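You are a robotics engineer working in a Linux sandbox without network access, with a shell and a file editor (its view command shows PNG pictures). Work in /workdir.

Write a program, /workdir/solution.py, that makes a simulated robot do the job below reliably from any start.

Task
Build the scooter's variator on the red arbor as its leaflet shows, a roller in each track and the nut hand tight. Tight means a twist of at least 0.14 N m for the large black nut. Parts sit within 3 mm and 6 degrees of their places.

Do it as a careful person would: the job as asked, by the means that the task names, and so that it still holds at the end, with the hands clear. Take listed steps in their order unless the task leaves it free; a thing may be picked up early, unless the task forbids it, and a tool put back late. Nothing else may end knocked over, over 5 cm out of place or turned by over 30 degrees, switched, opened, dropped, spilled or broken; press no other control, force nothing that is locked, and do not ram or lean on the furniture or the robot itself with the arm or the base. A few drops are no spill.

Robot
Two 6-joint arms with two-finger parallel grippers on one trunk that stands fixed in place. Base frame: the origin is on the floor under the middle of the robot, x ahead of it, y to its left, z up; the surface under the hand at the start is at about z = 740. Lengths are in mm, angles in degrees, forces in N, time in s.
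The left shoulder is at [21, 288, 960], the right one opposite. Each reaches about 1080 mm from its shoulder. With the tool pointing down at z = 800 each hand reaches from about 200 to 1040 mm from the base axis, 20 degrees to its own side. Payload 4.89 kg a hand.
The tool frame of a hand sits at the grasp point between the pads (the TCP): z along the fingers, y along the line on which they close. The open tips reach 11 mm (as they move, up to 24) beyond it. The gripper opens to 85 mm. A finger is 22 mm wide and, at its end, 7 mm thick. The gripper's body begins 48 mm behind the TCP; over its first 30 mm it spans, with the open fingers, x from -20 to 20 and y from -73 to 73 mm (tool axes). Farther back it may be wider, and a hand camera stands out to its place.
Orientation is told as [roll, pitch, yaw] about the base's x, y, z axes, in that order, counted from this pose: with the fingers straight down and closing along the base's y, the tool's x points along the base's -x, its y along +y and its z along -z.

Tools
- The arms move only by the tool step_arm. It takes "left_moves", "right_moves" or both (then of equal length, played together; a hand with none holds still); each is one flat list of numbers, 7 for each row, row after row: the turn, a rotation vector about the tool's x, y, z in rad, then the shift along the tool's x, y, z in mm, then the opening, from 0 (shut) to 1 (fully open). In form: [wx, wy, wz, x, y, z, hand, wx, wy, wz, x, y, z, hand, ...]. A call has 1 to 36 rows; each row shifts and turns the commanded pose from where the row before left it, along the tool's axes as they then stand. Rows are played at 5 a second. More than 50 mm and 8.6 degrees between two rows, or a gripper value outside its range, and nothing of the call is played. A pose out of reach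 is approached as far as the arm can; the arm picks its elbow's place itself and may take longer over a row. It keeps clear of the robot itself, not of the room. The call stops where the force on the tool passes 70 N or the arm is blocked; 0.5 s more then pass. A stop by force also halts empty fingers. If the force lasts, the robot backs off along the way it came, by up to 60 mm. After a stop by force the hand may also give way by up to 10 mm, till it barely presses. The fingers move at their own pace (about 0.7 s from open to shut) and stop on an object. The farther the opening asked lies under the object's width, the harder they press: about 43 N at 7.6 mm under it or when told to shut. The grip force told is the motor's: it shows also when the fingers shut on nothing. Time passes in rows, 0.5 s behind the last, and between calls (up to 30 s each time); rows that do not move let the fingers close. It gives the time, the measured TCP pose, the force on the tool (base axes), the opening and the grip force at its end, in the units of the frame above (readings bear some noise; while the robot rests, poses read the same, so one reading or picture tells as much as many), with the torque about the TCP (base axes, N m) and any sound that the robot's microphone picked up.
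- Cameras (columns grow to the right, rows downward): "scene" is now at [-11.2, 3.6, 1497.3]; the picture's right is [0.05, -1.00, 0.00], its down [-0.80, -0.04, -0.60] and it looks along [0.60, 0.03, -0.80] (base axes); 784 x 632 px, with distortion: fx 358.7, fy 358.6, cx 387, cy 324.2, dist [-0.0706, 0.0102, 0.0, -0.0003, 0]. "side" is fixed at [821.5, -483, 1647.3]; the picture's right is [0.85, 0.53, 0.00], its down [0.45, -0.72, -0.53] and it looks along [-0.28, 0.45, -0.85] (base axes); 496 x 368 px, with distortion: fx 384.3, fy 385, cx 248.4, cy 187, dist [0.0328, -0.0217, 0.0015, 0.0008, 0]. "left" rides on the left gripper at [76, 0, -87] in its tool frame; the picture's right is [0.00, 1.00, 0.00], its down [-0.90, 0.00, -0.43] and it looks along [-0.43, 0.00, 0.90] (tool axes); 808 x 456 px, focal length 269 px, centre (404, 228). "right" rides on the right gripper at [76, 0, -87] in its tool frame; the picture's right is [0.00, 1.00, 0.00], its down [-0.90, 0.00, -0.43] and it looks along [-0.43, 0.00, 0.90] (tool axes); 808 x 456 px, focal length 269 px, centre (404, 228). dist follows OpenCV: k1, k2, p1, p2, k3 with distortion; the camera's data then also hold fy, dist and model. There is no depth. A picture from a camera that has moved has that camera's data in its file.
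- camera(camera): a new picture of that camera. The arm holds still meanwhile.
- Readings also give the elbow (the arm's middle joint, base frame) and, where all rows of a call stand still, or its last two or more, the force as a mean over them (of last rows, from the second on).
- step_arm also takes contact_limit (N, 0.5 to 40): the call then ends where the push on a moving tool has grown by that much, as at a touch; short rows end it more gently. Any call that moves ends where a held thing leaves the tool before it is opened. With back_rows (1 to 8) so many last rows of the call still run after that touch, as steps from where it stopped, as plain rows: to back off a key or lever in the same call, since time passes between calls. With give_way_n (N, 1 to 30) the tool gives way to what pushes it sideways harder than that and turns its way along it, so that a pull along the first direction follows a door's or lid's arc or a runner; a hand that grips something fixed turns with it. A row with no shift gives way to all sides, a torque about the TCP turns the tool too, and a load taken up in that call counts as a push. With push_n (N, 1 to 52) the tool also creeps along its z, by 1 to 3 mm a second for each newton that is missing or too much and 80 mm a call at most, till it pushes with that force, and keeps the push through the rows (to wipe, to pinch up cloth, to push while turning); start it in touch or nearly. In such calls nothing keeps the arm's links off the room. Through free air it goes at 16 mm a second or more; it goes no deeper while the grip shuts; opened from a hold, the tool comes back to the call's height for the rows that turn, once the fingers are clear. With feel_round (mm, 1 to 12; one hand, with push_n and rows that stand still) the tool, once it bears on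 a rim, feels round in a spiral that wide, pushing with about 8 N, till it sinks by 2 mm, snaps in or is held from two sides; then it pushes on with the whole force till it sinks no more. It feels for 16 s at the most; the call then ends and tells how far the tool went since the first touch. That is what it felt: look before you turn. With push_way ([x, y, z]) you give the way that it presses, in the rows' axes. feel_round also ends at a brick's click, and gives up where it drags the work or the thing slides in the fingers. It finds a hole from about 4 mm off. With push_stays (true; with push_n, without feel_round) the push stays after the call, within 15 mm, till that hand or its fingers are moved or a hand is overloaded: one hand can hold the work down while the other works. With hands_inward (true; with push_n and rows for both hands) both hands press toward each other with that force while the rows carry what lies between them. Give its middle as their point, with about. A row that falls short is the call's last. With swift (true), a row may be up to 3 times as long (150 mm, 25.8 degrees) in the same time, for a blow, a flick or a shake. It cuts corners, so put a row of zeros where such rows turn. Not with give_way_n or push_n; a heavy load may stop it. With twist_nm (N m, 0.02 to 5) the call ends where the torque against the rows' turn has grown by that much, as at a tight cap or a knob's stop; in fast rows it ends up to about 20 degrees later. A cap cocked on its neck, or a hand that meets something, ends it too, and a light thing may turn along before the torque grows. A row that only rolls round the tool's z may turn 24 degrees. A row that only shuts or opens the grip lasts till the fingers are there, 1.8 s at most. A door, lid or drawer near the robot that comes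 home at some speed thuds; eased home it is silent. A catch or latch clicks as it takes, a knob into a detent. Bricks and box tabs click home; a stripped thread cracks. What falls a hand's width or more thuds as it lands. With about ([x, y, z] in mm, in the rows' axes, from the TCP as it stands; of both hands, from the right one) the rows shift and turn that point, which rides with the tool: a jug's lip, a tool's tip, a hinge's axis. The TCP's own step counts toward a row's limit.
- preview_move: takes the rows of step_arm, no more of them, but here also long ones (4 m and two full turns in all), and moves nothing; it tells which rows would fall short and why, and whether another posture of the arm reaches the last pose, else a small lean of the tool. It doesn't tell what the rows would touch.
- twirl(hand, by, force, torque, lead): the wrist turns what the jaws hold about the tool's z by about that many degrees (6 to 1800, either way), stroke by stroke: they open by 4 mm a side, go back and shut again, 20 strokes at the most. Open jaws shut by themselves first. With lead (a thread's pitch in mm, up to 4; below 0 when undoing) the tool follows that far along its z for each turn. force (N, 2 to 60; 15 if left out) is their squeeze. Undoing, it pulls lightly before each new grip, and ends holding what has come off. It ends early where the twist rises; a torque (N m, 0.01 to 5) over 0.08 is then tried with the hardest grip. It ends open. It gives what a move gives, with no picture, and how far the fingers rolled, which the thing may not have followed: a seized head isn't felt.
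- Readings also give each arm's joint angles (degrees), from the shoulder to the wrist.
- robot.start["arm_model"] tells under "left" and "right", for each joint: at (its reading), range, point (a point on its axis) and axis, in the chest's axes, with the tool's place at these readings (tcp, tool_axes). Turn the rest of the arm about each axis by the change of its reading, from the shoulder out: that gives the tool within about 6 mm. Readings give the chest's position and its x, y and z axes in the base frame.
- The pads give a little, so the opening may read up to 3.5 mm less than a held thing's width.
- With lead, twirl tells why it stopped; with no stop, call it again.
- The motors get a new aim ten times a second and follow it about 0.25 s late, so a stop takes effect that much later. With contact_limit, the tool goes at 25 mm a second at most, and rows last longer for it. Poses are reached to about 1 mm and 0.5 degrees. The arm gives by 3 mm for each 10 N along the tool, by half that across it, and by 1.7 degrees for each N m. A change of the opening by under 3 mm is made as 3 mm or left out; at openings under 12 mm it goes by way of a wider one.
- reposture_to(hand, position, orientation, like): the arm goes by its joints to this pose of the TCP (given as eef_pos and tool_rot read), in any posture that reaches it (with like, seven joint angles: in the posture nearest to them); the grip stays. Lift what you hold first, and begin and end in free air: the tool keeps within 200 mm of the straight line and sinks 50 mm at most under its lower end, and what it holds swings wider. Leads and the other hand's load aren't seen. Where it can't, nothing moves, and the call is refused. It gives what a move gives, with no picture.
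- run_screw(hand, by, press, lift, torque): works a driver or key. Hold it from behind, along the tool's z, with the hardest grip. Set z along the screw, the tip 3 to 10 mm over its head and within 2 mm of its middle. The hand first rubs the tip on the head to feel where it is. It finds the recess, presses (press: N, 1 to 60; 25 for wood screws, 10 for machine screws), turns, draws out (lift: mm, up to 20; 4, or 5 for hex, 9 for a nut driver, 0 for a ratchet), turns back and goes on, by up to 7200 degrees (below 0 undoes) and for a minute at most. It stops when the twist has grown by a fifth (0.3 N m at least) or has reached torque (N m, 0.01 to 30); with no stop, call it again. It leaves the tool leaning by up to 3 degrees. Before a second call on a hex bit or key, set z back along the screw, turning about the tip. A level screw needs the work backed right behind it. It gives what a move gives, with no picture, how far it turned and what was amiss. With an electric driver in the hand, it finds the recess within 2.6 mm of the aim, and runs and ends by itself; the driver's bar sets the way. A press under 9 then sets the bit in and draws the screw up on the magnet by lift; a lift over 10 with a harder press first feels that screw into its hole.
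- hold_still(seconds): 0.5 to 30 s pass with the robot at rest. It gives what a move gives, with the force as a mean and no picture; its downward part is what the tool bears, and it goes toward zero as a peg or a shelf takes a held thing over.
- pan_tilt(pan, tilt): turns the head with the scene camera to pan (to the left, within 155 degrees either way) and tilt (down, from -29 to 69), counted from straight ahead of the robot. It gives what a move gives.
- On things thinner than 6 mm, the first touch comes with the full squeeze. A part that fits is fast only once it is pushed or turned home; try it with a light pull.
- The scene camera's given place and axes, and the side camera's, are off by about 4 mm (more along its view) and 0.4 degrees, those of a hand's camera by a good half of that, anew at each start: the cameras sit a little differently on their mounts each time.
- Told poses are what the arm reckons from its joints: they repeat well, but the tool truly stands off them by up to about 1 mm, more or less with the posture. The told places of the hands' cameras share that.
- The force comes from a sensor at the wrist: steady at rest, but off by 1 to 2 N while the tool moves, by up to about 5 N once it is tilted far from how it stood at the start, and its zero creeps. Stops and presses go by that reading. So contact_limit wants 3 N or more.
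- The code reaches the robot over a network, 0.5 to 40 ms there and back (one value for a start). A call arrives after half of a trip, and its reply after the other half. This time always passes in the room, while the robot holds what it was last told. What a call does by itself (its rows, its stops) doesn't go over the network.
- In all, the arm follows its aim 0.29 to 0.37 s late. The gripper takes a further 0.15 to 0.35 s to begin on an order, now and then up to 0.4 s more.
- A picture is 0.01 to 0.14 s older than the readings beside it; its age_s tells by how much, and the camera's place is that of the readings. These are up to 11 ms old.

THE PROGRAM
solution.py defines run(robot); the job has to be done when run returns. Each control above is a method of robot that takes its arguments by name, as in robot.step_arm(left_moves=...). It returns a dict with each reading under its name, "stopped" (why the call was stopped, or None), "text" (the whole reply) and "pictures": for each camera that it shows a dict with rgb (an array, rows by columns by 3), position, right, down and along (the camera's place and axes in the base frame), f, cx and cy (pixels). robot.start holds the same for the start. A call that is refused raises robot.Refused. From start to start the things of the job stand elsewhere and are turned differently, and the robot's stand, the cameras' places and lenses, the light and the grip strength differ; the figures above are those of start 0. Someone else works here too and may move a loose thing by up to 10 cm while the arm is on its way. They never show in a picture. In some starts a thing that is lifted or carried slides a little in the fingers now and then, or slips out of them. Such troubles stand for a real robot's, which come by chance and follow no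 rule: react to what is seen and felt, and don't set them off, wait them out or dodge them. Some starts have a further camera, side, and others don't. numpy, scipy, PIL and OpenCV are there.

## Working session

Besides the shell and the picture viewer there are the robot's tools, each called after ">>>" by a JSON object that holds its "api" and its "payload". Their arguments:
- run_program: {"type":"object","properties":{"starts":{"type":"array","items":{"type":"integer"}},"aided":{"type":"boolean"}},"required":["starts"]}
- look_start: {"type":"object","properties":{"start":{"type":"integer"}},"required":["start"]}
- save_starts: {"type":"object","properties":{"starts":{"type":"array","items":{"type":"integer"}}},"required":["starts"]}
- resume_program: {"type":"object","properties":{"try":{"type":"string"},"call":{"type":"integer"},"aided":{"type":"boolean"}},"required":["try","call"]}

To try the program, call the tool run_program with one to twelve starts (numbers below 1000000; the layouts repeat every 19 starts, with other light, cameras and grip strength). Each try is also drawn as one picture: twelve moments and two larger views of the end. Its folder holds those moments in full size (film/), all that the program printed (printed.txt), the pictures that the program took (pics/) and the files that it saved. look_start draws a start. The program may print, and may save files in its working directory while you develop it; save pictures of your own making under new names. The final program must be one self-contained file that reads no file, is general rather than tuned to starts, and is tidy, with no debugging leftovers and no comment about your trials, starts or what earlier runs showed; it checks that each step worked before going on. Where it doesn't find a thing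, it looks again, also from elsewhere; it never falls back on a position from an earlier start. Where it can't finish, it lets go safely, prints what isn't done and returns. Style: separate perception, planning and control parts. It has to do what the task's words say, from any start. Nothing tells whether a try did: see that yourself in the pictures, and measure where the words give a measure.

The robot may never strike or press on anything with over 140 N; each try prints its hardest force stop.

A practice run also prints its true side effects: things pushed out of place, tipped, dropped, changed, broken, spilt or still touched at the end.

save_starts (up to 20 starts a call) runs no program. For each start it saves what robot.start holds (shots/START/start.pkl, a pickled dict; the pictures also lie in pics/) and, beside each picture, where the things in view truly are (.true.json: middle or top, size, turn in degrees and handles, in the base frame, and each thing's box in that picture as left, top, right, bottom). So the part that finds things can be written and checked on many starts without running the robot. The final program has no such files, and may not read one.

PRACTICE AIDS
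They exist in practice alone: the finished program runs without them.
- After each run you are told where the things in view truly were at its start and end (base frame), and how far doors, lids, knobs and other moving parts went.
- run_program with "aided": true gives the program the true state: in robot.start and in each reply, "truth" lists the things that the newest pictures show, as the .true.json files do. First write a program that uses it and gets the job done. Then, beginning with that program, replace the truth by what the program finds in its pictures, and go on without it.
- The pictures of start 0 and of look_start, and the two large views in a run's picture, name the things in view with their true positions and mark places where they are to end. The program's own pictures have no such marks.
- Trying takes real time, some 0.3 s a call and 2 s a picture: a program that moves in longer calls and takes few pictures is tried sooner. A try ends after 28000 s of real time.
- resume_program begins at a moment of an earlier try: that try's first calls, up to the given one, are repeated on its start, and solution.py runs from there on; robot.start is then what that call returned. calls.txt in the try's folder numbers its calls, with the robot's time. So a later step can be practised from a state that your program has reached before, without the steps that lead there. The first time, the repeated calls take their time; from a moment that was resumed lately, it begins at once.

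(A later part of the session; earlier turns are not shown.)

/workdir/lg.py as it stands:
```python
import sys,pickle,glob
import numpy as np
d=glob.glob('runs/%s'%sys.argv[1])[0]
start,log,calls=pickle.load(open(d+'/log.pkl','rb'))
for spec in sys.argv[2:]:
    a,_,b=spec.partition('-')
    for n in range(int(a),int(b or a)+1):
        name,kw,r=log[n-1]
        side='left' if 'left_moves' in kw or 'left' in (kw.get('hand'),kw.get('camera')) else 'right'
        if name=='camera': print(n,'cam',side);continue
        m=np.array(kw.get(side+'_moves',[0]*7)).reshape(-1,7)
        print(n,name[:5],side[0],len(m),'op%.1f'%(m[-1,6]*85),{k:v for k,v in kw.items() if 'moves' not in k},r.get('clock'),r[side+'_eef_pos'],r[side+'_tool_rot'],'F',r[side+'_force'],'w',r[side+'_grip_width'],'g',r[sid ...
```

View /workdir/tmp/a.png

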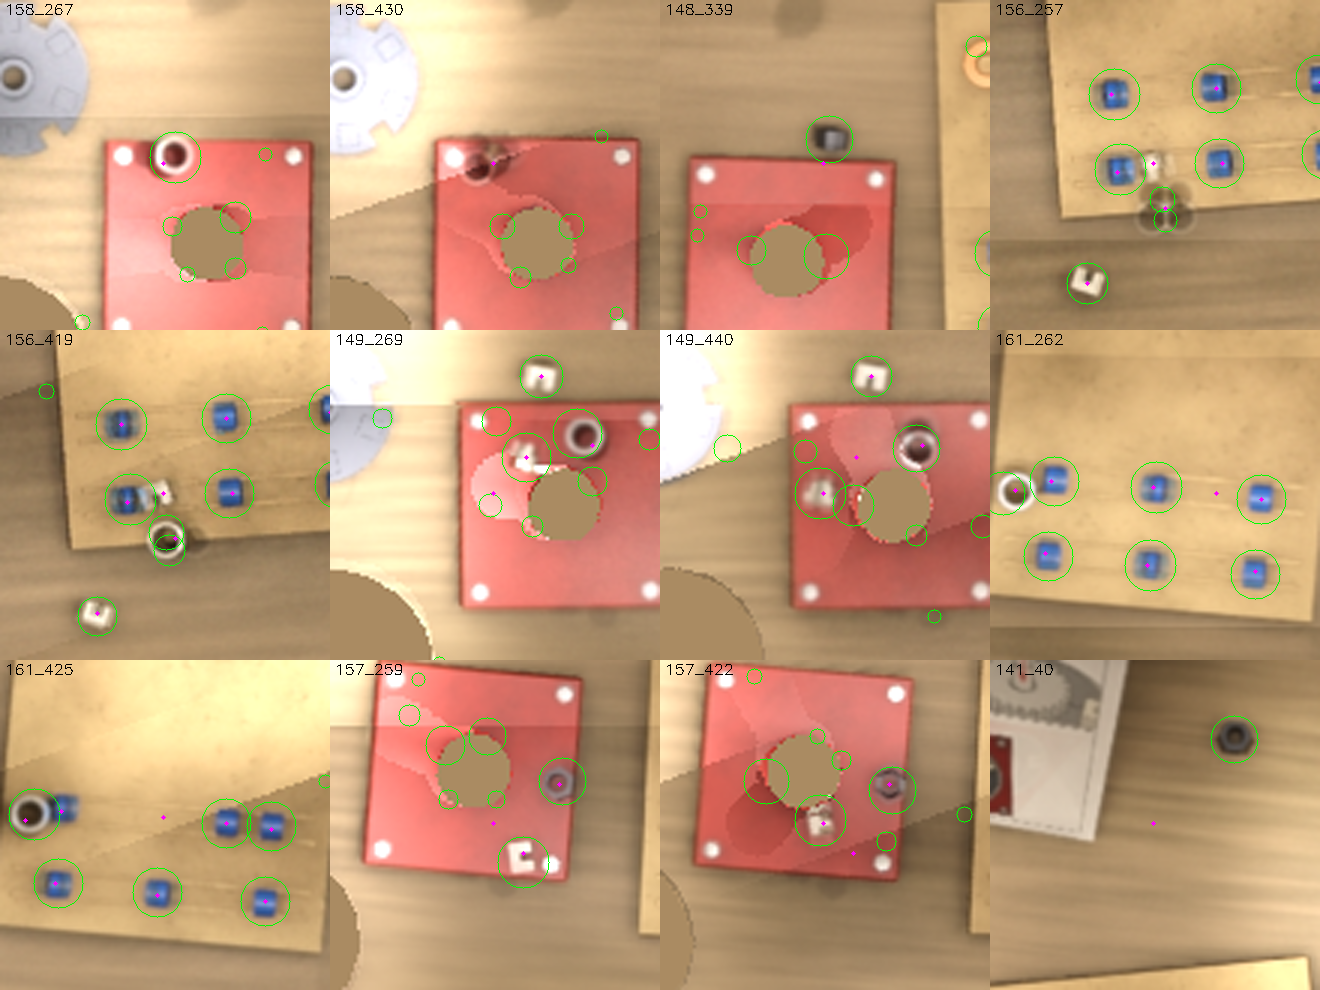

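```bash
cd /workdir && w(){ awk -F'[# ]' -v a=$2 -v b=$3 '$2>=a && $2<=b' runs/$1/trace.txt | grep -vE "pinch|propped  -> None" | cut -c1-175; echo; }; w 044_start155 372 520; python3 lg.py 044_start155 451-456 | cut -c1-260
```

```text
#373   examine [[612.2, 54.3, 745.9]] -> <nut [612.0, 54.1, 746.1] y21.2 l0.0 s0.57> 
#373 pick [{l [612.0, 54.1, 767.2, -98.8, 0.0] w19/33 c0.4 f0}]
#382   feel_down [767.2] -> -0.9 [612.4, 55.0, 766.3, -98.9, -0.1, 0.2] F[-0.4, 0.8, -0.3] w33.3
#385   in_fingers  -> <nut [612.4, 54.4, 746.1] y21.1 l0.0 s0.62> w18.8 in tool [-0.5, 0.0, 20.2]
#386 put_down [0]
#387   STOP stopped in row 4 (left hand): the held thing left the tool; the commanded pose is now the measured one
#388 SETBACK a part has slipped out of the fingers
#394   examine [[612.0, 54.0]] -> <nut [609.8, 56.2, 745.5] y23.4 l0.1 s0.65> 
#400   examine [[609.8, 56.2, 745.5]] -> <nut [609.8, 56.1, 745.5] y23.2 l0.1 s0.66> 
#400 pick [{l [609.8, 56.1, 766.6, -96.8, 0.0] w19/33 c0.3 f0}]
#406   feel_down [766.6] -> 0.1 [609.6, 55.8, 766.7, -96.7, -0.1, 0.1] F[-0.6, 1.1, -0.3] w33.6
#409   in_fingers  -> <nut [609.5, 56.0, 745.6] y23.3 l0.1 s0.60> w18.8 in tool [0.1, -0.1, 21.3]
#410 put_down [0]
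#412   feel_down [763.3] -> 3.7 [559.7, 120.5, 767.0, -16.8, -0.1, -0.1] F[-0.3, 1.0, 0.2] w18.8
#421   examine [[611.1, 15.0, 758.4]] -> <piece [611.6, 15.0, 758.0] y-152.6 l0.1 s0.63 ~ide piece[0.6, 0.0, -1.0] y-153 t0> 
#421 pick [{l [608.3, 21.4, 777.8, -62.6, -20.0] w14/28 c0.9 f0}]
#427   feel_down [777.9] -> -0.1 [608.2, 20.9, 777.8, -62.3, -20.1, 0.1] F[0.8, 0.9, -0.3] w27.7
#430   in_fingers  -> <piece [611.9, 14.2, 758.1] y-152.3 l0.1 s0.68 ~ide piece[0.9, -0.8, -0.9] y-153 t0> w14.3 in tool [-0.4, 0.1, 21.1]
#431 put_down [0]
#433   feel_down [764.4] -> 3.3 [576.3, 203.5, 767.7, -12.3, -20.1, 0.0] F[-0.1, 0.5, 0.4] w14.3
#442   examine [[635.9, -74.7, 758.0]] -> <piece [635.9, -74.8, 758.1] y-7.3 l0.0 s0.56 ~ide piece[-0.1, 0.2, -0.9] y-7 t0> 
#442 pick [{l [647.9, -76.3, 777.3, -7.3, 35.0] w19/33 c2.8 f0}]
#448   feel_down [777.3] -> -0.6 [647.5, -75.9, 776.7, -7.0, 35.0, 0.0] F[-0.9, 1.3, -0.8] w33.3
#451   in_fingers  -> <piece [635.7, -74.1, 758.1] y-7.0 l0.0 s0.79 ~ide piece[-0.3, 0.9, -0.9] y-7 t0> w18.8 in tool [-0.9, 0.4, 22.0]
#452 put_down [0]
#454 SETBACK the left arm did not get there
#454 put_down []
#456 SETBACK the left arm did not get there
#456 put_down []
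#458 SETBACK the left arm did not get there
#458 put_down []
#460 SETBACK the left arm did not get there
#460 put_down []
#462   feel_down [763.3] -> 3.6 [492.8, -171.2, 766.9, 1.8, 35.0, 0.2] F[-0.6, 1.3, -0.5] w18.8
#471   examine [[451.7, 44.9, 756.8]] -> None 
#471 SETBACK the pulley face is not where it was
#471 survey_table []
#511   fallen_part [face] -> <face [446.2, -51.2, 759.4] y-59.7 l4.8 s0.39 ~lley face[-0.8, -5.2, 2.4] y-159 t0> 
#517   examine [[446.2, -45.6, 756.8]] -> <face [446.9, -45.4, 756.2] y0.0 l0.1 s0.89 ~lley face[-0.1, 0.6, -0.8] y-159 t0> 
#517 pick [{r [446.9, -45.4, 790.9, 33.4, -0.1] w30/44 c0.0 f0}]

451 cam left
452 step_ l 2 op11.0 {} 770.0 [647.7, -76.0, 796.7] [0.0, 35.0, -7.0] F [-0.7, 1.3, -1.7] w 18.8 g 31.1  
453 step_ l 15 op11.0 {} 772.0 [646.1, -75.1, 905.0] [-0.1, 34.9, -7.0] F [-0.5, 1.4, -1.5] w 18.8 g 30.5  
454 step_ l 8 op11.0 {'contact_limit': 20.0} 776.9 [649.0, -75.9, 797.9] [0.2, 34.7, -7.4] F [-0.3, 1.5, -1.2] w 18.8 g 30.4  
455 step_ l 16 op11.0 {} 778.9 [647.7, -74.5, 900.6] [0.1, 34.7, -7.4] F [-0.5, 1.3, -1.5] w 18.8 g 31.1  
456 step_ l 8 op11.0 {'contact_limit': 20.0} 783.6 [650.6, -74.8, 798.4] [0.2, 34.2, -8.4] F [-1.0, 1.3, -1.3] w 18.8 g 31.0  
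```

```bash
cd /workdir && w(){ awk -F'[# ]' -v a=$2 -v b=$3 '$2>=a && $2<=b' runs/$1/trace.txt | grep -vE "pinch|propped  -> None|feel_down|in_fingers" | cut -c1-165; echo; }; grep -E "<nut" runs/044_start149/trace.txt | cut -c1-140 | head -5; w 044_start149 505 519;  grep -E "<nut" runs/044_start162/trace.txt | cut -c1-140 | head -5; w 044_start162 850 1010 | cut -c1-150; w 044_start162 1260 1300
```

```text
#226 SCATTER <nut [677.1, -298.1, 757.7] y14.0 l0.4 s0.62>
#313   propped  -> <nut [633.5, -1.6, 756.8] y-11.1 l66.7 s0.51 ~ide piece[-1.5, 1.4, -0.2] y-14 t90> 
#313   examine [[636.0, -4.0]] -> <nut [633.5, -1.6, 756.8] y-11.1 l66.7 s0.51 ~ide piece[-1.5, 1.4, -0.2] y-14 t90> 
#379   examine [[678.0, -298.0]] -> <nut [677.1, -298.1, 755.9] y13.3 l0.2 s0.68> 
#1107   examine [[676.0, -296.0]] -> <nut [677.2, -298.1, 755.9] y12.2 l0.1 s0.63> 
#508 put_down [0]
#519   examine [[633.5, -1.6, 756.8]] -> None 
#519 SETBACK the nut is not where it was

#225 SCATTER <nut [467.7, 110.0, 747.9] y32.2 l0.1 s0.66>
#358   examine [[468.0, 110.0]] -> <nut [467.2, 110.3, 745.6] y31.8 l0.1 s0.62> 
#1100   examine [[468.0, 108.0]] -> <nut [468.4, 109.3, 745.8] y32.8 l0.1 s0.60> 
#1331   examine [[468.4, 109.3, 745.8]] -> <nut [467.4, 110.3, 746.0] y33.3 l0.0 s0.62> 
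#1341   in_fingers  -> <nut [468.3, 109.9, 746.0] y33.4 l0.1 s0.56> w19.1 in tool [0.4, 0.2, 20.9]
#858   STOP stopped in row 6 (left hand): the held thing left the tool; the commanded pose is now the measured one
#859 SETBACK a part has slipped out of the fingers
#866   read_stack  -> [] []
#878   read_stack  -> [] []
#878   stray_on_stack  -> None 
#878 do_step [roller]
#884   read_stack  -> [] [<roller [592.1, 5.2, 830.7] y-145.9 l2.2 s0.54 ~er weight[1.1, -0.8, -0.3] y-146 t90> <roller [617.0, -7.5, 831.5] y-86.9 l0
#884 survey_table []
#923   fallen_part [plate] -> <plate [450.1, 85.5, 754.2] y-66.0 l10.2 s0.62 ~amp plate[0.1, -0.5, 0.2] y23 t10> 
#929   examine [[450.1, 85.5, 754.2]] -> <plate [449.5, 85.9, 754.3] y53.8 l9.7 s0.71 ~amp plate[-0.5, -0.1, 0.3] y23 t10> 
#935   examine [[467.2, 110.3, 745.6]] -> None 
#935 SETBACK the nut is not where it was
#935 do_step [roller]
#941   read_stack  -> [] [<roller [591.3, 6.1, 831.4] y-146.5 l1.7 s0.57 ~er weight[0.3, 0.1, 0.4] y-146 t90> <roller [617.1, -6.6, 830.7] y-86.8 l0.6
#947   examine [[449.5, 85.9, 754.3]] -> <plate [449.5, 85.8, 754.5] y53.9 l9.9 s0.72 ~amp plate[-0.5, -0.2, 0.5] y23 t10> 
#947 pick [{r [447.3, 82.6, 776.6, 43.7, -9.6] w26/40 c0.6 f0}]
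#960   check_hold  -> [0.2 0.0] <plate [616.9, 22.3, 896.0] y63.5 l0.1 s0.63 ~amp plate[-0.1, 0.3, -0.0] y34 t0>
#970   read_stack  -> [] [<plate [617.1, 22.5, 846.9] y-176.3 l0.3 s0.66 ~amp plate[0.1, 0.5, -0.1] y34 t0>]
#970 do_step [piece]
#976   examine [[507.2, -73.4, 748.2]] -> <piece [507.4, -73.3, 748.4] y-11.9 l0.0 s0.74 ~ide piece[0.4, 0.7, -0.6] y-11 t0> 
#976 pick [{r [507.4, -73.3, 773.3, -11.9, 0.0] w19/33 c0.1 f0}]
#989   check_hold  -> [0.1 0.0] <piece [640.8, -13.3, 868.7] y-56.1 l0.2 s0.42 ~ide piece[-0.2, -0.3, -0.3] y-56 t0>
#1000   read_stack  -> [] [<piece [640.8, -13.7, 845.4] y-56.7 l4.2 s0.59 ~ide piece[-0.2, -0.7, -0.6] y-56 t0> <plate [617.3, 22.5, 847.0] y-176.3 l0
#1006   examine [[498.9, 120.1, 748.9]] -> None 
#1006 SETBACK the slide piece is not where it was

#1270   examine [[760.0, -233.3]] -> <washer [760.2, -234.2, 759.8] y-0.0 l0.1 s0.55 ~ld washer[0.2, 1.8, -2.2] y-97 t25> 
#1276   examine [[760.2, -234.2, 759.8]] -> <washer [760.6, -233.9, 759.4] y0.6 l0.0 s0.52 ~ld washer[0.6, 2.1, -2.6] y-97 t25> 
#1276 pick [{r [760.6, -233.9, 779.7, -44.8, 0.0] w26/36 c0.8 f0}]
#1286 SETBACK the fingers did not get hold of the gold washer
#1293   examine [[760.6, -233.9, 759.4]] -> <washer [759.5, -232.3, 760.3] y-0.4 l0.0 s0.70 ~ld washer[0.5, 0.7, 0.3] y-82 t0> 
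#1293 pick [{r [759.5, -232.3, 780.5, -0.2, -0.0] w26/36 c2.3 f0}]
```

```bash
cd /workdir && ls && cat mk.sh && wc -l src/*.py && cat src/d_survey.py
```

```text
ba.py
dev.py
dev_tail.py
devlib.py
e1.py
ed.py
exp2.py
exp_arm.py
explore_head.py
lg.py
lj.py
mk.sh
mon.sh
mont.py
mp.py
mv.py
pics
pv.py
rl.py
runs
shots
show.py
sl.py
sl2.py
solution.py
src
start0
t.py
t1.py
t10.py
t11.py
t12.py
t13.py
t14.py
t15.py
t16.py
t17.py
t18.py
t19.py
t2.py
t20.py
t21.py
t22.py
t23.py
t24.py
t25.py
t26.py
t27.py
t28.py
t29.py
t3.py
t30.py
t31.py
t32.py
t33.py
t34.py
t35.py
t36.py
t37.py
t38.py
t39.py
t4.py
t40.py
t41.py
t42.py
t43.py
t44.py
t45.py
t46.py
t47.py
t48.py
t49.py
t5.py
t50.py
t51.py
t6.py
t7.py
t8.py
t9.py
tmp
tr.sh
vain.py
way.py
x_drop.py
x_face.py
x_flip.py
x_probe.py
x_ring.py
x_scramble.py
x_shim.py
x_short.py
#!/bin/bash
# usage: mk.sh "abc" file...  -> solution.py
m=$1; shift
cat $(ls src/[$m]_*.py) "$@" > solution.py
   115 src/a_head.py
   218 src/b_views.py
   478 src/c_shapes.py
   340 src/d_survey.py
   490 src/e_plan.py
   160 src/f_hand.py
   556 src/g_job.py
  2357 total


# =============================================================================
# Perception: the table from high above
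# =============================================================================

HUES = {ROLLER: (1.1, -0.48), SHIM: (-0.2, 0.1), WASHER: (0.05, -0.1),
        SLIDE: (0.33, -0.13), SLEEVE: (0.33, -0.13), NUT: (0.33, -0.13)}
SHADED_RED = 0.55


def tint_of(view):
    """How much bluer, redder and lighter than the table top each pixel is; notes the table's hue."""
    red, green, blue = np.moveaxis(np.log(cv2.GaussianBlur(view.rgb, (0, 0), 0.7) + 8), -1, 0)
    tint = np.dstack([blue - red, red - green, green])
    near = (view.from_above(~view.hidden, TABLE) > 0.99) & (np.linalg.norm(MAP - view.place[:2], axis=-1) < 350)
    seen = view.from_above(tint, TABLE)[near]
    wood = np.percentile(seen, 25, axis=0)
    for _ in range(3):
        wood = np.median(seen[np.abs(seen[:, 0] - wood[0]) < 0.1], axis=0)
    view.wood_hue = float(wood[0])
    return (tint - wood).astype(np.float32)


def peaks(values, least, spacing):
    """The places of a map's local maxima, highest first."""
    tops = (values >= widened(values, spacing)) & (values > least)
    found = []
    for place in MAP[tops][np.argsort(-values[tops])]:
        if all(apart(place, other) > spacing for other in found):
            found.append(place)
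    return found


def footprint(things):
    return np.any([thing.relief > 0 for thing in things], axis=0)


def tall_bodies(thing):
    """Cylinders round the parts of a thing that hide the table behind them."""
    if thing.shape is ARBOR:
        cylinders = [(22, 10, 38), (12, 10, 147)]
    elif thing.shape in (FACE, CUP):
        cylinders = [(60, 0, thing.shape.height - 6)]
    else:
        cylinders = []
    return [np.vstack([circle(r, z, 8)[:, :3] for z in heights]) + thing.point(0, 0, 0) for r, *heights in cylinders]


@dataclass(eq=False)
class Spot:
    """A place that stands out in the survey: its hue, and how clearly it is a thing of its own."""
    place: np.ndarray
    hue: np.ndarray
    merit: float

    def hue_gap(self, shape):
        """How unlike a shape's hue this one is; a roller on its end looks as grey as the steel parts."""
        gap = float(np.linalg.norm(self.hue - HUES[shape]))
        return min(gap, self.hue_gap(NUT) + 0.25) if shape is ROLLER else gap


class Survey:
    """What pictures from high above tell: where the table is bare, and where things lie."""

    def __init__(self, views):
        self.views = views
        self.bare = np.zeros(MAP_SIZE, bool)
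        for view in views:
            wood = (np.abs(tint_of(view)) < [0.17, 0.12, 1.2]).all(axis=2) & ~view.hidden
            wood = cv2.morphologyEx(wood.astype(np.uint8), cv2.MORPH_OPEN, np.ones((13, 13), np.uint8))
            self.bare |= view.from_above(wood, TABLE + 5) > 0.99
        patches, _ = ndimage.label(self.bare)
        self.bare = patches == np.bincount(patches[self.bare]).argmax()
        self.border = hull_of(self.bare)
        self.table = enclosed(self.border)
        self.bulk = cv2.GaussianBlur(depth_within(self.table & ~self.bare), (0, 0), 1.5)
        self.tint = self.mosaic()

    def mosaic(self, bodies=()):
        """The tints on the map, each cell from the nearest view in which no body hides it."""
        total, weights = 0.0, 1e-30
        for view in self.views:
            seen = view.from_above(~(view.hidden | view.shadow(bodies)), TABLE + 10) > 0.99
            weight = seen * (1 + (np.linalg.norm(MAP - view.place[:2], axis=-1) / 380) ** 2) ** -14
            total = total + weight[..., None] * view.from_above(tint_of(view), TABLE + 10)
            weights = weights + weight
        return (total / weights[..., None]).astype(np.float32)

    def views_of(self, place, count=4):
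        point = np.array([place[0], place[1], TABLE])
        return sorted((v for v in self.views if v.shows(v.pixels(point))), key=lambda v: apart(v.place, place))[:count]

    def table_edges(self):
        """Points along the table's edges, anticlockwise and with their tangents, as far as the pictures show them."""
        seen = np.any([view.from_above(~view.hidden, TABLE) > 0.99 for view in self.views], axis=0)
        edges = loop(cv2.approxPolyDP(self.border, 10, True)[:, 0], TABLE, 10)
        return edges[depth_within(np.pad(seen[1:-1, 1:-1], 1))[cells(edges)] > 30]

    def arbor(self):
        """The arbor, known by its red square, or None."""
        red = cv2.morphologyEx((self.tint[..., 1] > 0.22).astype(np.uint8), cv2.MORPH_CLOSE, np.ones((9, 9), np.uint8))
        fits = []
        for border in cv2.findContours(red, cv2.RETR_EXTERNAL, cv2.CHAIN_APPROX_SIMPLE)[0]:
            middle, sides, _ = cv2.minAreaRect(border)
            if 110 < CELL * min(sides) and CELL * max(sides) < 170:
                place = MAP_CORNER + CELL * np.array(middle[::-1])
                fits.append(located(ARBOR, self.views_of(place), place, TABLE, 14))
        return best_of(fits, 0.3)

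    def board(self):
        """The roller board, known by its two rows of blue rollers, or None."""
        blue = np.clip(self.tint[..., 0], 0, 1)
        dots = np.clip(cv2.GaussianBlur(blue, (0, 0), 2.5) - cv2.GaussianBlur(blue, (0, 0), 8), 0, None)
        match, yaws = np.zeros(MAP_SIZE, np.float32), np.zeros(MAP_SIZE, np.float32)
        for yaw in range(-32, 33, 2):
            own = sum(ndimage.shift(dots, -(turn("z", yaw) @ bed)[:2] / CELL, order=0) for bed in BEDS)
            yaws[own > match] = yaw
            match = np.maximum(match, own)
        fits = []
        for place in filter(self.views_of, peaks(match, 1.5, 20)[:3]):
            rest = Rest(turn("z", yaws[cells(place)] - 3), BOARD.height / 2, 6)
            fits.append(located(BOARD, self.views_of(place), place, TABLE, 12, [rest]))
        return best_of([thing.on_table() for thing in fits], 0.5)

    def large_parts(self, shapes, known):
        """The fits of large shapes that lie flat on the table, apart from the known things."""
        fits = []
        for place in peaks(self.bulk, 14, 30):
            size = self.bulk[cells(place)]
            if all(apart(place, thing.place) > 30 for thing in known):
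                fits.append(best_of([located(shape, self.views_of(place), place, TABLE, 16, keep=2)
                                     for shape in shapes if 0.45 < size / shape.radius < 1.3], 0))
        return [thing.on_table() for thing in fits if thing]

    def fallen_part(self, shape, known, near):
        """The best fit of a large part that has come down near a place, where it may lean on other things."""
        feet = np.array([near[0], near[1], TABLE]) + shift_grid(120, 2.5, (0, 6, 12))
        covers = [thing for thing in known if thing.shape in (ARBOR, FACE, CUP)]
        for thing in covers:
            feet = feet[np.linalg.norm((feet - thing.place)[:, :2], axis=1) > 30]
        return askew(shape, self.views_of(near), feet, covers)

    def clutter(self, known):
        """A height map of what else stands on the table; the widest things are leaflets that lean back on their stands."""
        explained = depth_within(~footprint(known)) < 10
        unknown = ~self.bare & ~explained
        bulk = depth_within(self.table & unknown)
        depth = depth_within(unknown & (self.table | (depth_within(bulk < 25) < 150)))
        bodies, _ = ndimage.label(bulk > 14)
        for body in np.unique(bodies[(bodies > 0) & (depth > 80)]):
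            leaflet = depth_within(~enclosed(hull_of(bodies == body))) < 14
            depth = np.maximum(depth, CELL * np.logical_or.accumulate(leaflet).cumsum(axis=0))
        return (depth > 3) * (TABLE + np.minimum(4 * depth, 270))

    def small_spots(self, known):
        """The spots where something small stands out from what it lies on."""
        flats = [thing for thing in known if thing.shape in (ARBOR, BOARD, PLATE, GEAR) and thing.foot < TABLE + 20]
        tint = self.mosaic([body for thing in known for body in tall_bodies(thing)])
        contrast, ground = tint.copy(), np.zeros(MAP_SIZE, np.float32)
        for thing in flats:
            contrast[thing.relief > 0] -= np.median(tint[thing.relief > 0], axis=0)
            ground = np.maximum(ground, thing.relief)
        contrast = np.clip(contrast * [80, 130, 40] + 128, 0, 255).astype(np.uint8)
        oddness = np.linalg.norm(contrast - cv2.medianBlur(contrast, 25).astype(np.float32), axis=-1) / 8
        clutter = self.clutter(known)
        bulky = depth_within(clutter < TABLE + 100) < 30
        even = ((widened(ground, 4) + widened(-ground, 4) < 3) & (depth_within(self.table) > 10) & ~bulky)
        even = even.astype(np.float32)
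        oddness = (cv2.GaussianBlur(np.minimum(oddness, 4) * even, (0, 0), 2.5)
                   / np.maximum(cv2.GaussianBlur(even, (0, 0), 2.5), 0.7))
        hue = cv2.GaussianBlur(tint, (0, 0), 2)[..., :2]
        crowding = cv2.GaussianBlur((clutter > 0).astype(np.float32), (0, 0), 12)
        return [Spot(place, hue[cells(place)], oddness[cells(place)] - 4 * crowding[cells(place)])
                for place in peaks(oddness, 1.0, 10) if hue[cells(place)][1] < SHADED_RED
                if all(apart(place, thing.place) > 14 for thing in known if thing.shape is not BOARD)]


# =============================================================================
# Perception: a close look at a part
# =============================================================================

def has_its_hue(thing, views):
    """Whether a thing has its colour: a roller round its brass core, the plate also over the rollers."""
    low, high, percentile = {ROLLER: (0.65, 9, 75), SHIM: (-9, 0.2, 50), WASHER: (-9, 0.4, 50),
                             PLATE: (0.0, 0.95, 90)}.get(thing.shape, (0.0, 0.8, 50))
    return low < hue_of(thing, views, percentile) < high


def stands_out(thing, views):
    """Whether a thing's shape in the pictures is clearly bluer than what is round it."""
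    inside, outside = [np.zeros(1)], [np.zeros(1)]
    for view in views:
        shadow, hues = view.shadow([thing.edges]), cv2.GaussianBlur(view.hues, (0, 0), 1)
        core, border = ndimage.minimum_filter(shadow, 5), ndimage.maximum_filter(shadow, 13) & ~shadow
        inside.append(hues[core & ~view.hidden])
        outside.append(hues[border & ~view.hidden])
    return np.percentile(np.concatenate(inside), 25) > np.percentile(np.concatenate(outside), 75) + 0.12


def sunk_in(thing, other):
    return other.shape.holds(other.local(thing.edges + 2.5 * UP)).mean() > 0.3


def convincing(fits, views, covers, favourite=None):
    """The fit that the pictures bear out best and that leaves the fewest edges over, if any is good enough."""
    merits = {}
    for thing in fits:
        share = explained(thing, views, covers)
        if thing.shape is SLIDE and share > 0.7 or thing is favourite and stands_out(thing, views):
            least = 0.38
        else:
            least = 0.6 if thing.shape.height < 4 and thing.lean > 40 else 0.47
        if thing.support > least and has_its_hue(thing, views) and not any(sunk_in(thing, other) for other in covers):
            merits[thing] = thing.support + share + 0.12 * (thing is favourite)
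    return max(merits, key=merits.get, default=None)


def recognised(shapes, views, near, levels, covers, radius=12, former=None):
    """The one of the shapes that lies near a place on one of the levels, or as it formerly did; or None."""
    def level_and_tilted(rests):
        fits = [located(shape, views, near, level, radius, rests, covers) for shape, level in product(shapes, levels)]
        level = tilted = best_of([t for t in fits if has_its_hue(t, views)], 0.25)
        if level is None:
            return []
        for _ in range(3):
            tilted = refined(tilted, views, [2.5, 2.5, 2.5, 8, 8, 0 if tilted.shape.round else 8],
                             tilted.axes, covers, reaches=(4, 3, 2, 1.5, 1.5))
        return [level, tilted]

    ways_up = [[rest] for rest in FACE.rests] if FACE in shapes else [None]
    fits = max(map(level_and_tilted, ways_up), key=lambda pair: max((t.evidence for t in pair), default=-np.inf))
    favourite = fits[0] if fits and max(levels) < TABLE + 30 else None
    if former and not any(t.support > 0.55 for t in fits):
        fits.append(tumbled(former, views, 6, 15, 18, covers))
    return convincing(fits, views, covers, favourite)


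def propped(shapes, views, near, levels, covers):
    """The one of the small shapes that lies near a place in any attitude, or None."""
    guesses = [Thing(shape, np.array([near[0], near[1], np.mean(levels) + 9])) for shape in shapes if shape in HUES]
    most_lean = {SLIDE: 180, SHIM: 45, WASHER: 45}
    return convincing([tumbled(t, views, 9, most_lean.get(t.shape, 90), 0 if t.shape.round else t.shape.rests[0].period / 2,
                               covers) for t in guesses], views, covers)


def in_fingers(thing, view, twist):
    """Where a thing has come to be between fingers that have closed on it, twisted against its flats."""
    frame = tool_axes(view.pose)
    thing = thing.moved(np.array([*frame[:, 1] * -thing.seen_from(view.pose).place[1], 0, 0, twist]))
    span = 16 if thing.shape in (CUP, PLATE) else 0
    return sought(thing, [view], np.outer(np.arange(-1.5, 1.6, 0.5), frame[:, 0]), spins(span),
                  [0.8, 0.8, 0.15, 0.2, 0.2, span / 5])


def still_in_fingers(thing, view, first_view):
    """Where a carried thing is now: as it was, unless the picture has changed so as to show that it has slid."""
    if len(thing.outline(view)) < 30:
        return thing
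    frame = tool_axes(view.pose)
    steady = refined(thing, [view], [0.3, 0.3, 0.3, 0.1, 0.1, 0.1], frame, reaches=(1.5, 1.5))
    sinks = np.outer(np.arange(-9, 1.1, 0.5), frame[2])
    shifts = (sinks[:, None] + np.outer(np.arange(-2, 2.1, 0.5), [1, 0, 0])).reshape(-1, 3)
    swing = 0 if thing.shape.round and abs(thing.axes[:, 2] @ frame[:, 1]) > 0.9 else 24
    slid = sought(thing, [view], shifts, spins(swing, [0, 1, 0], 3), [1, 0.5, 1.5, 0.1, swing / 6, 0.1], frame)
    margins = {steady: 0.0, slid: 0.12}
    if thing.shape is PLATE:
        margins[sought(thing, [view], shift_grid(0.6, 0.6), spins(24), [0.5, 0.5, 0.3, 0.1, 0.1, 3], frame)] = 0.04
    at_first = {t: rated(t.seen_from(view.pose).carried_to(first_view.pose), [first_view]).support for t in margins}
    return max(margins, key=lambda t: t.support - margins[t] - max(at_first[t] - at_first[steady], 0))


def is_on_stack(thing, stack, views):
    """Whether a fit is a part indeed, rather than the edges of what lies under it."""
    others = [other for other in stack.things if other.shape is not thing.shape]
    return (thing.support > 0.42 and has_its_hue(thing, views)
            and (thing.shape in (ROLLER, SHIM) or thing.support > shown_through(thing, others, views) + 0.05))


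def read_stack(stack, shape, views, side):
    """Notes which seats of a kind of part are taken; gives the parts that are at a seat but not in it."""
    arbor = stack.arbors[side]
    if shape in (ROLLER, SLIDE):
        carrier = CUP if shape is ROLLER else PLATE
        stack.parts[carrier] = [sought(stack.parts[carrier][0], views, shift_grid(2.5, 0.5), spins(60),
                                       [0.7, 0.7, 0.3, 0.2, 0.2, 3], covers=[arbor, *stack.parts[shape]], keep=6)]
    stack.parts[shape], astray = [], []
    for seat in stack.seats(shape, side):
        if shape is ROLLER:
            along = np.outer(np.arange(-4, 10, 0.6), heading(seat.yaw) + 0.3 * UP)
            thing = sought(seat, views, (along[:, None] + shift_grid(1.2, 0.6)).reshape(-1, 3), spins(6, step=3),
                           [1.5, 1.5, 1.5, 2, 0, 3], turn("z", seat.yaw), [arbor, *stack.parts[CUP]])
        elif shape is SLIDE:
            thing = sought(seat, views, shift_grid(3.6, 0.6), spins(4, step=4), [1.5, 1.5, 1.5, 3, 3, 3],
                           covers=[arbor, *stack.parts[PLATE]])
        else:
            heights = np.arange(-2, ARBOR.height - LEAFLET[shape].foot + 2, 0.7)
            turns = spins(shape.rests[0].period / 2, step=2)
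            thing = sought(seat, views, shift_grid(1.2, 0.6, heights), turns, [1, 1, 1, 2, 2, 3], covers=[arbor], keep=6)
        if is_on_stack(thing, stack, views):
            seated = abs(thing.place[2] - seat.place[2]) < 2.5 and thing.lean < 8
            (stack.parts[shape] if seated else astray).append(thing)
    return astray


def caught_on_post(stack, shape, views):
    """A large part that hangs on the arbor's post short of its seat, or None."""
    seat = stack.seats(shape, "left")[0]
    feet = seat.point(0, 0, 0) + shift_grid(12, 1.5, np.arange(-12, ARBOR.height - LEAFLET[shape].foot + 3, 3))
    thing = askew(shape, views, feet, [stack.arbor])
    return thing if thing.place[2] > seat.place[2] + 6 and is_on_stack(thing, stack, views) else None


def bluest_point(points, views):
    """That one of the points which lies deepest within blue patches, in all views but one."""
    shares = []
    for view in views:
        blue = ndimage.binary_fill_holes(cv2.GaussianBlur(view.hues, (0, 0), 1) > 0.75).astype(np.float32)
        shares.append(ndimage.map_coordinates(cv2.GaussianBlur(blue, (0, 0), 7), view.pixels(points).T[::-1], order=1))
    return points[np.sort(shares, axis=0)[1:].sum(axis=0).argmax()]


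def stray_on_stack(stack, shape, views, side):
    """A small part that has fallen on the stack and lies anywhere on it, or None."""
    base = stack.arbors[side].point(0, 0, 0)
    covers = [thing for thing in stack.things if thing.shape not in (FACE, SHIM, SLEEVE)]
    levels = [thing.foot + top for flat, top in ((PLATE, 2.5), (GEAR, 10)) for thing in stack.parts[flat]]
    fits = [recognised([shape], views, base, levels, covers, radius=46)] if levels else []
    if shape is ROLLER:
        points = base + shift_grid(50, 2, np.arange(90, 116, 2))
        for roller in stack.parts[ROLLER]:
            points = points[np.linalg.norm(points - roller.place, axis=1) > 15]
        fits = [tumbled(Thing(ROLLER, bluest_point(points, views)), views, 7, 90, 0, covers)]
    elif shape in (SHIM, GEAR, WASHER):
        heights = np.arange(45, 72, 2.5) if shape is SHIM else np.arange(102, 116, 2.5)
        fits.append(askew(shape, views, base + shift_grid(50, 1.3, heights), covers))
    elif shape is SLIDE:
        fits += [tumbled(replace(seat, place=seat.place + 7 * UP), views, 10, 60, 36, covers)
                 for seat in stack.free_seats(SLIDE, side)]
    return best_of([t for t in fits if t and is_on_stack(t, stack, views) and not stack.has(t)], 0.44)
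```

```bash
cd /workdir && cat t50.py t51.py ed.py tr.sh; ls tries 2>/dev/null | tail -5
```

```text
# ranks of the true small parts among the survey's spots
from rl import *
def load(f):
    d=pickle.load(open(f,'rb'));S=Survey([View(*v) for v in d['views']]);known=[Thing(SH[n],p,a) for n,p,a in d['known']]
    return S,known,d['truth']
KIND=dict(piece=SLIDE,sleeve=SLEEVE,nut=NUT,weight=ROLLER)
if __name__=='__main__':
  for f in sorted(glob.glob('tmp/st_*.pkl'))[int(sys.argv[1])::2]:
    S,known,tr=load(f);arb=known[0]
    spots=[s for s in S.small_spots(known) if apart(s.place,arb.place)<560]
    pegs=[known[1].point(*p) for p in PEGS]
    false=[s for s in spots if all(apart(s.place,p)>14 for p in tr) and all(apart(s.place,p)>20 for p in pegs)]
    o=[]
    for p,nm in tr.items():
        sh=KIND[nm];pr=lambda s:s.merit-2.5*s.hue_gap(sh)-apart(s.place,arb.place)/500
        own=max((s for s in spots if apart(s.place,p)<13 and s.hue_gap(sh)<.7),key=pr,default=None)
        where='(%d,%d)'%p[:2]+('A(%d,%d)'%tuple(arb.local(np.array(p))[:2]) if apart(p,arb.place)<110 else 'B(%d,%d)'%tuple(known[1].local(np.array(p))[:2]))
        if own is None: o.append('%s%s MISSED'%(nm,where));continue
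        ahead=sum(pr(s)>pr(own) and s.hue_gap(sh)<.7 for s in false)
        if ahead: o.append('%s%s m%.1f h%s behind %d'%(nm,where,own.merit,own.hue.round(2),ahead))
    print(f[7:-4],len(false),'; '.join(o),flush=True)
from t50 import *
ims=[]
for a in sys.argv[1:]:
    name,xy=a.split(':');c=np.array(eval(xy),float)
    S,known,tr=load(glob.glob('tmp/st_*%s.pkl'%name)[0])
    tint=S.mosaic([b for t in known for b in tall_bodies(t)])
    g=tint[...,2]+np.log(140);r=g+tint[...,1]+.2;b=r+tint[...,0]-.55
    im=np.clip(np.exp(np.dstack([b,g,r])),0,255).astype(np.uint8)
    i,j=cells(c);k=3;w=55
    im=cv2.resize(im[i-w:i+w,j-w:j+w],None,fx=k,fy=k,interpolation=cv2.INTER_CUBIC)
    for s in S.small_spots(known):
        u,v=cells(s.place);cv2.circle(im,(int((v-j+w+.5)*k),int((u-i+w+.5)*k)),int(max(s.merit,.5)*7),(0,255,0),1)
    for p in tr:
        u,v=cells(np.array(p));cv2.circle(im,(int((v-j+w+.5)*k),int((u-i+w+.5)*k)),2,(255,0,255),-1)
    im=im[::-1,::-1].copy();cv2.putText(im,name,(4,14),0,.5,(0,0,0),1);ims.append(im)
write(ims,4)
class F:
    def __init__(s,k):
        import glob
        s.n=glob.glob('src/%s_*.py'%k)[0] if len(k)==1 else k
    @property
    def t(s): return open(s.n).read()
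    def rep(s,a,b):
        t=s.t;assert t.count(a)==1,(t.count(a),a);open(s.n,'w').write(t.replace(a,b));return s
    def between(s,a,b,new):
        t=s.t;assert t.count(a)==1,(t.count(a),a);i=t.index(a);j=t.index(b,i+1) if b else len(t);open(s.n,'w').write(t[:i]+new+t[j:]);return s
A,B,C,D,E,H,G=(F(k) for k in 'abcdefg');T=F('dev_tail.py')
#!/bin/bash
# tr.sh RUN from to [width] [exclude]
grep -v "${5:-feel_down\|pinch\|in_fingers\|propped  -> None}" runs/$1/trace.txt | awk -F'[# ]' "\$2>=$2 && \$2<=$3" | cut -c1-${4:-170}
```

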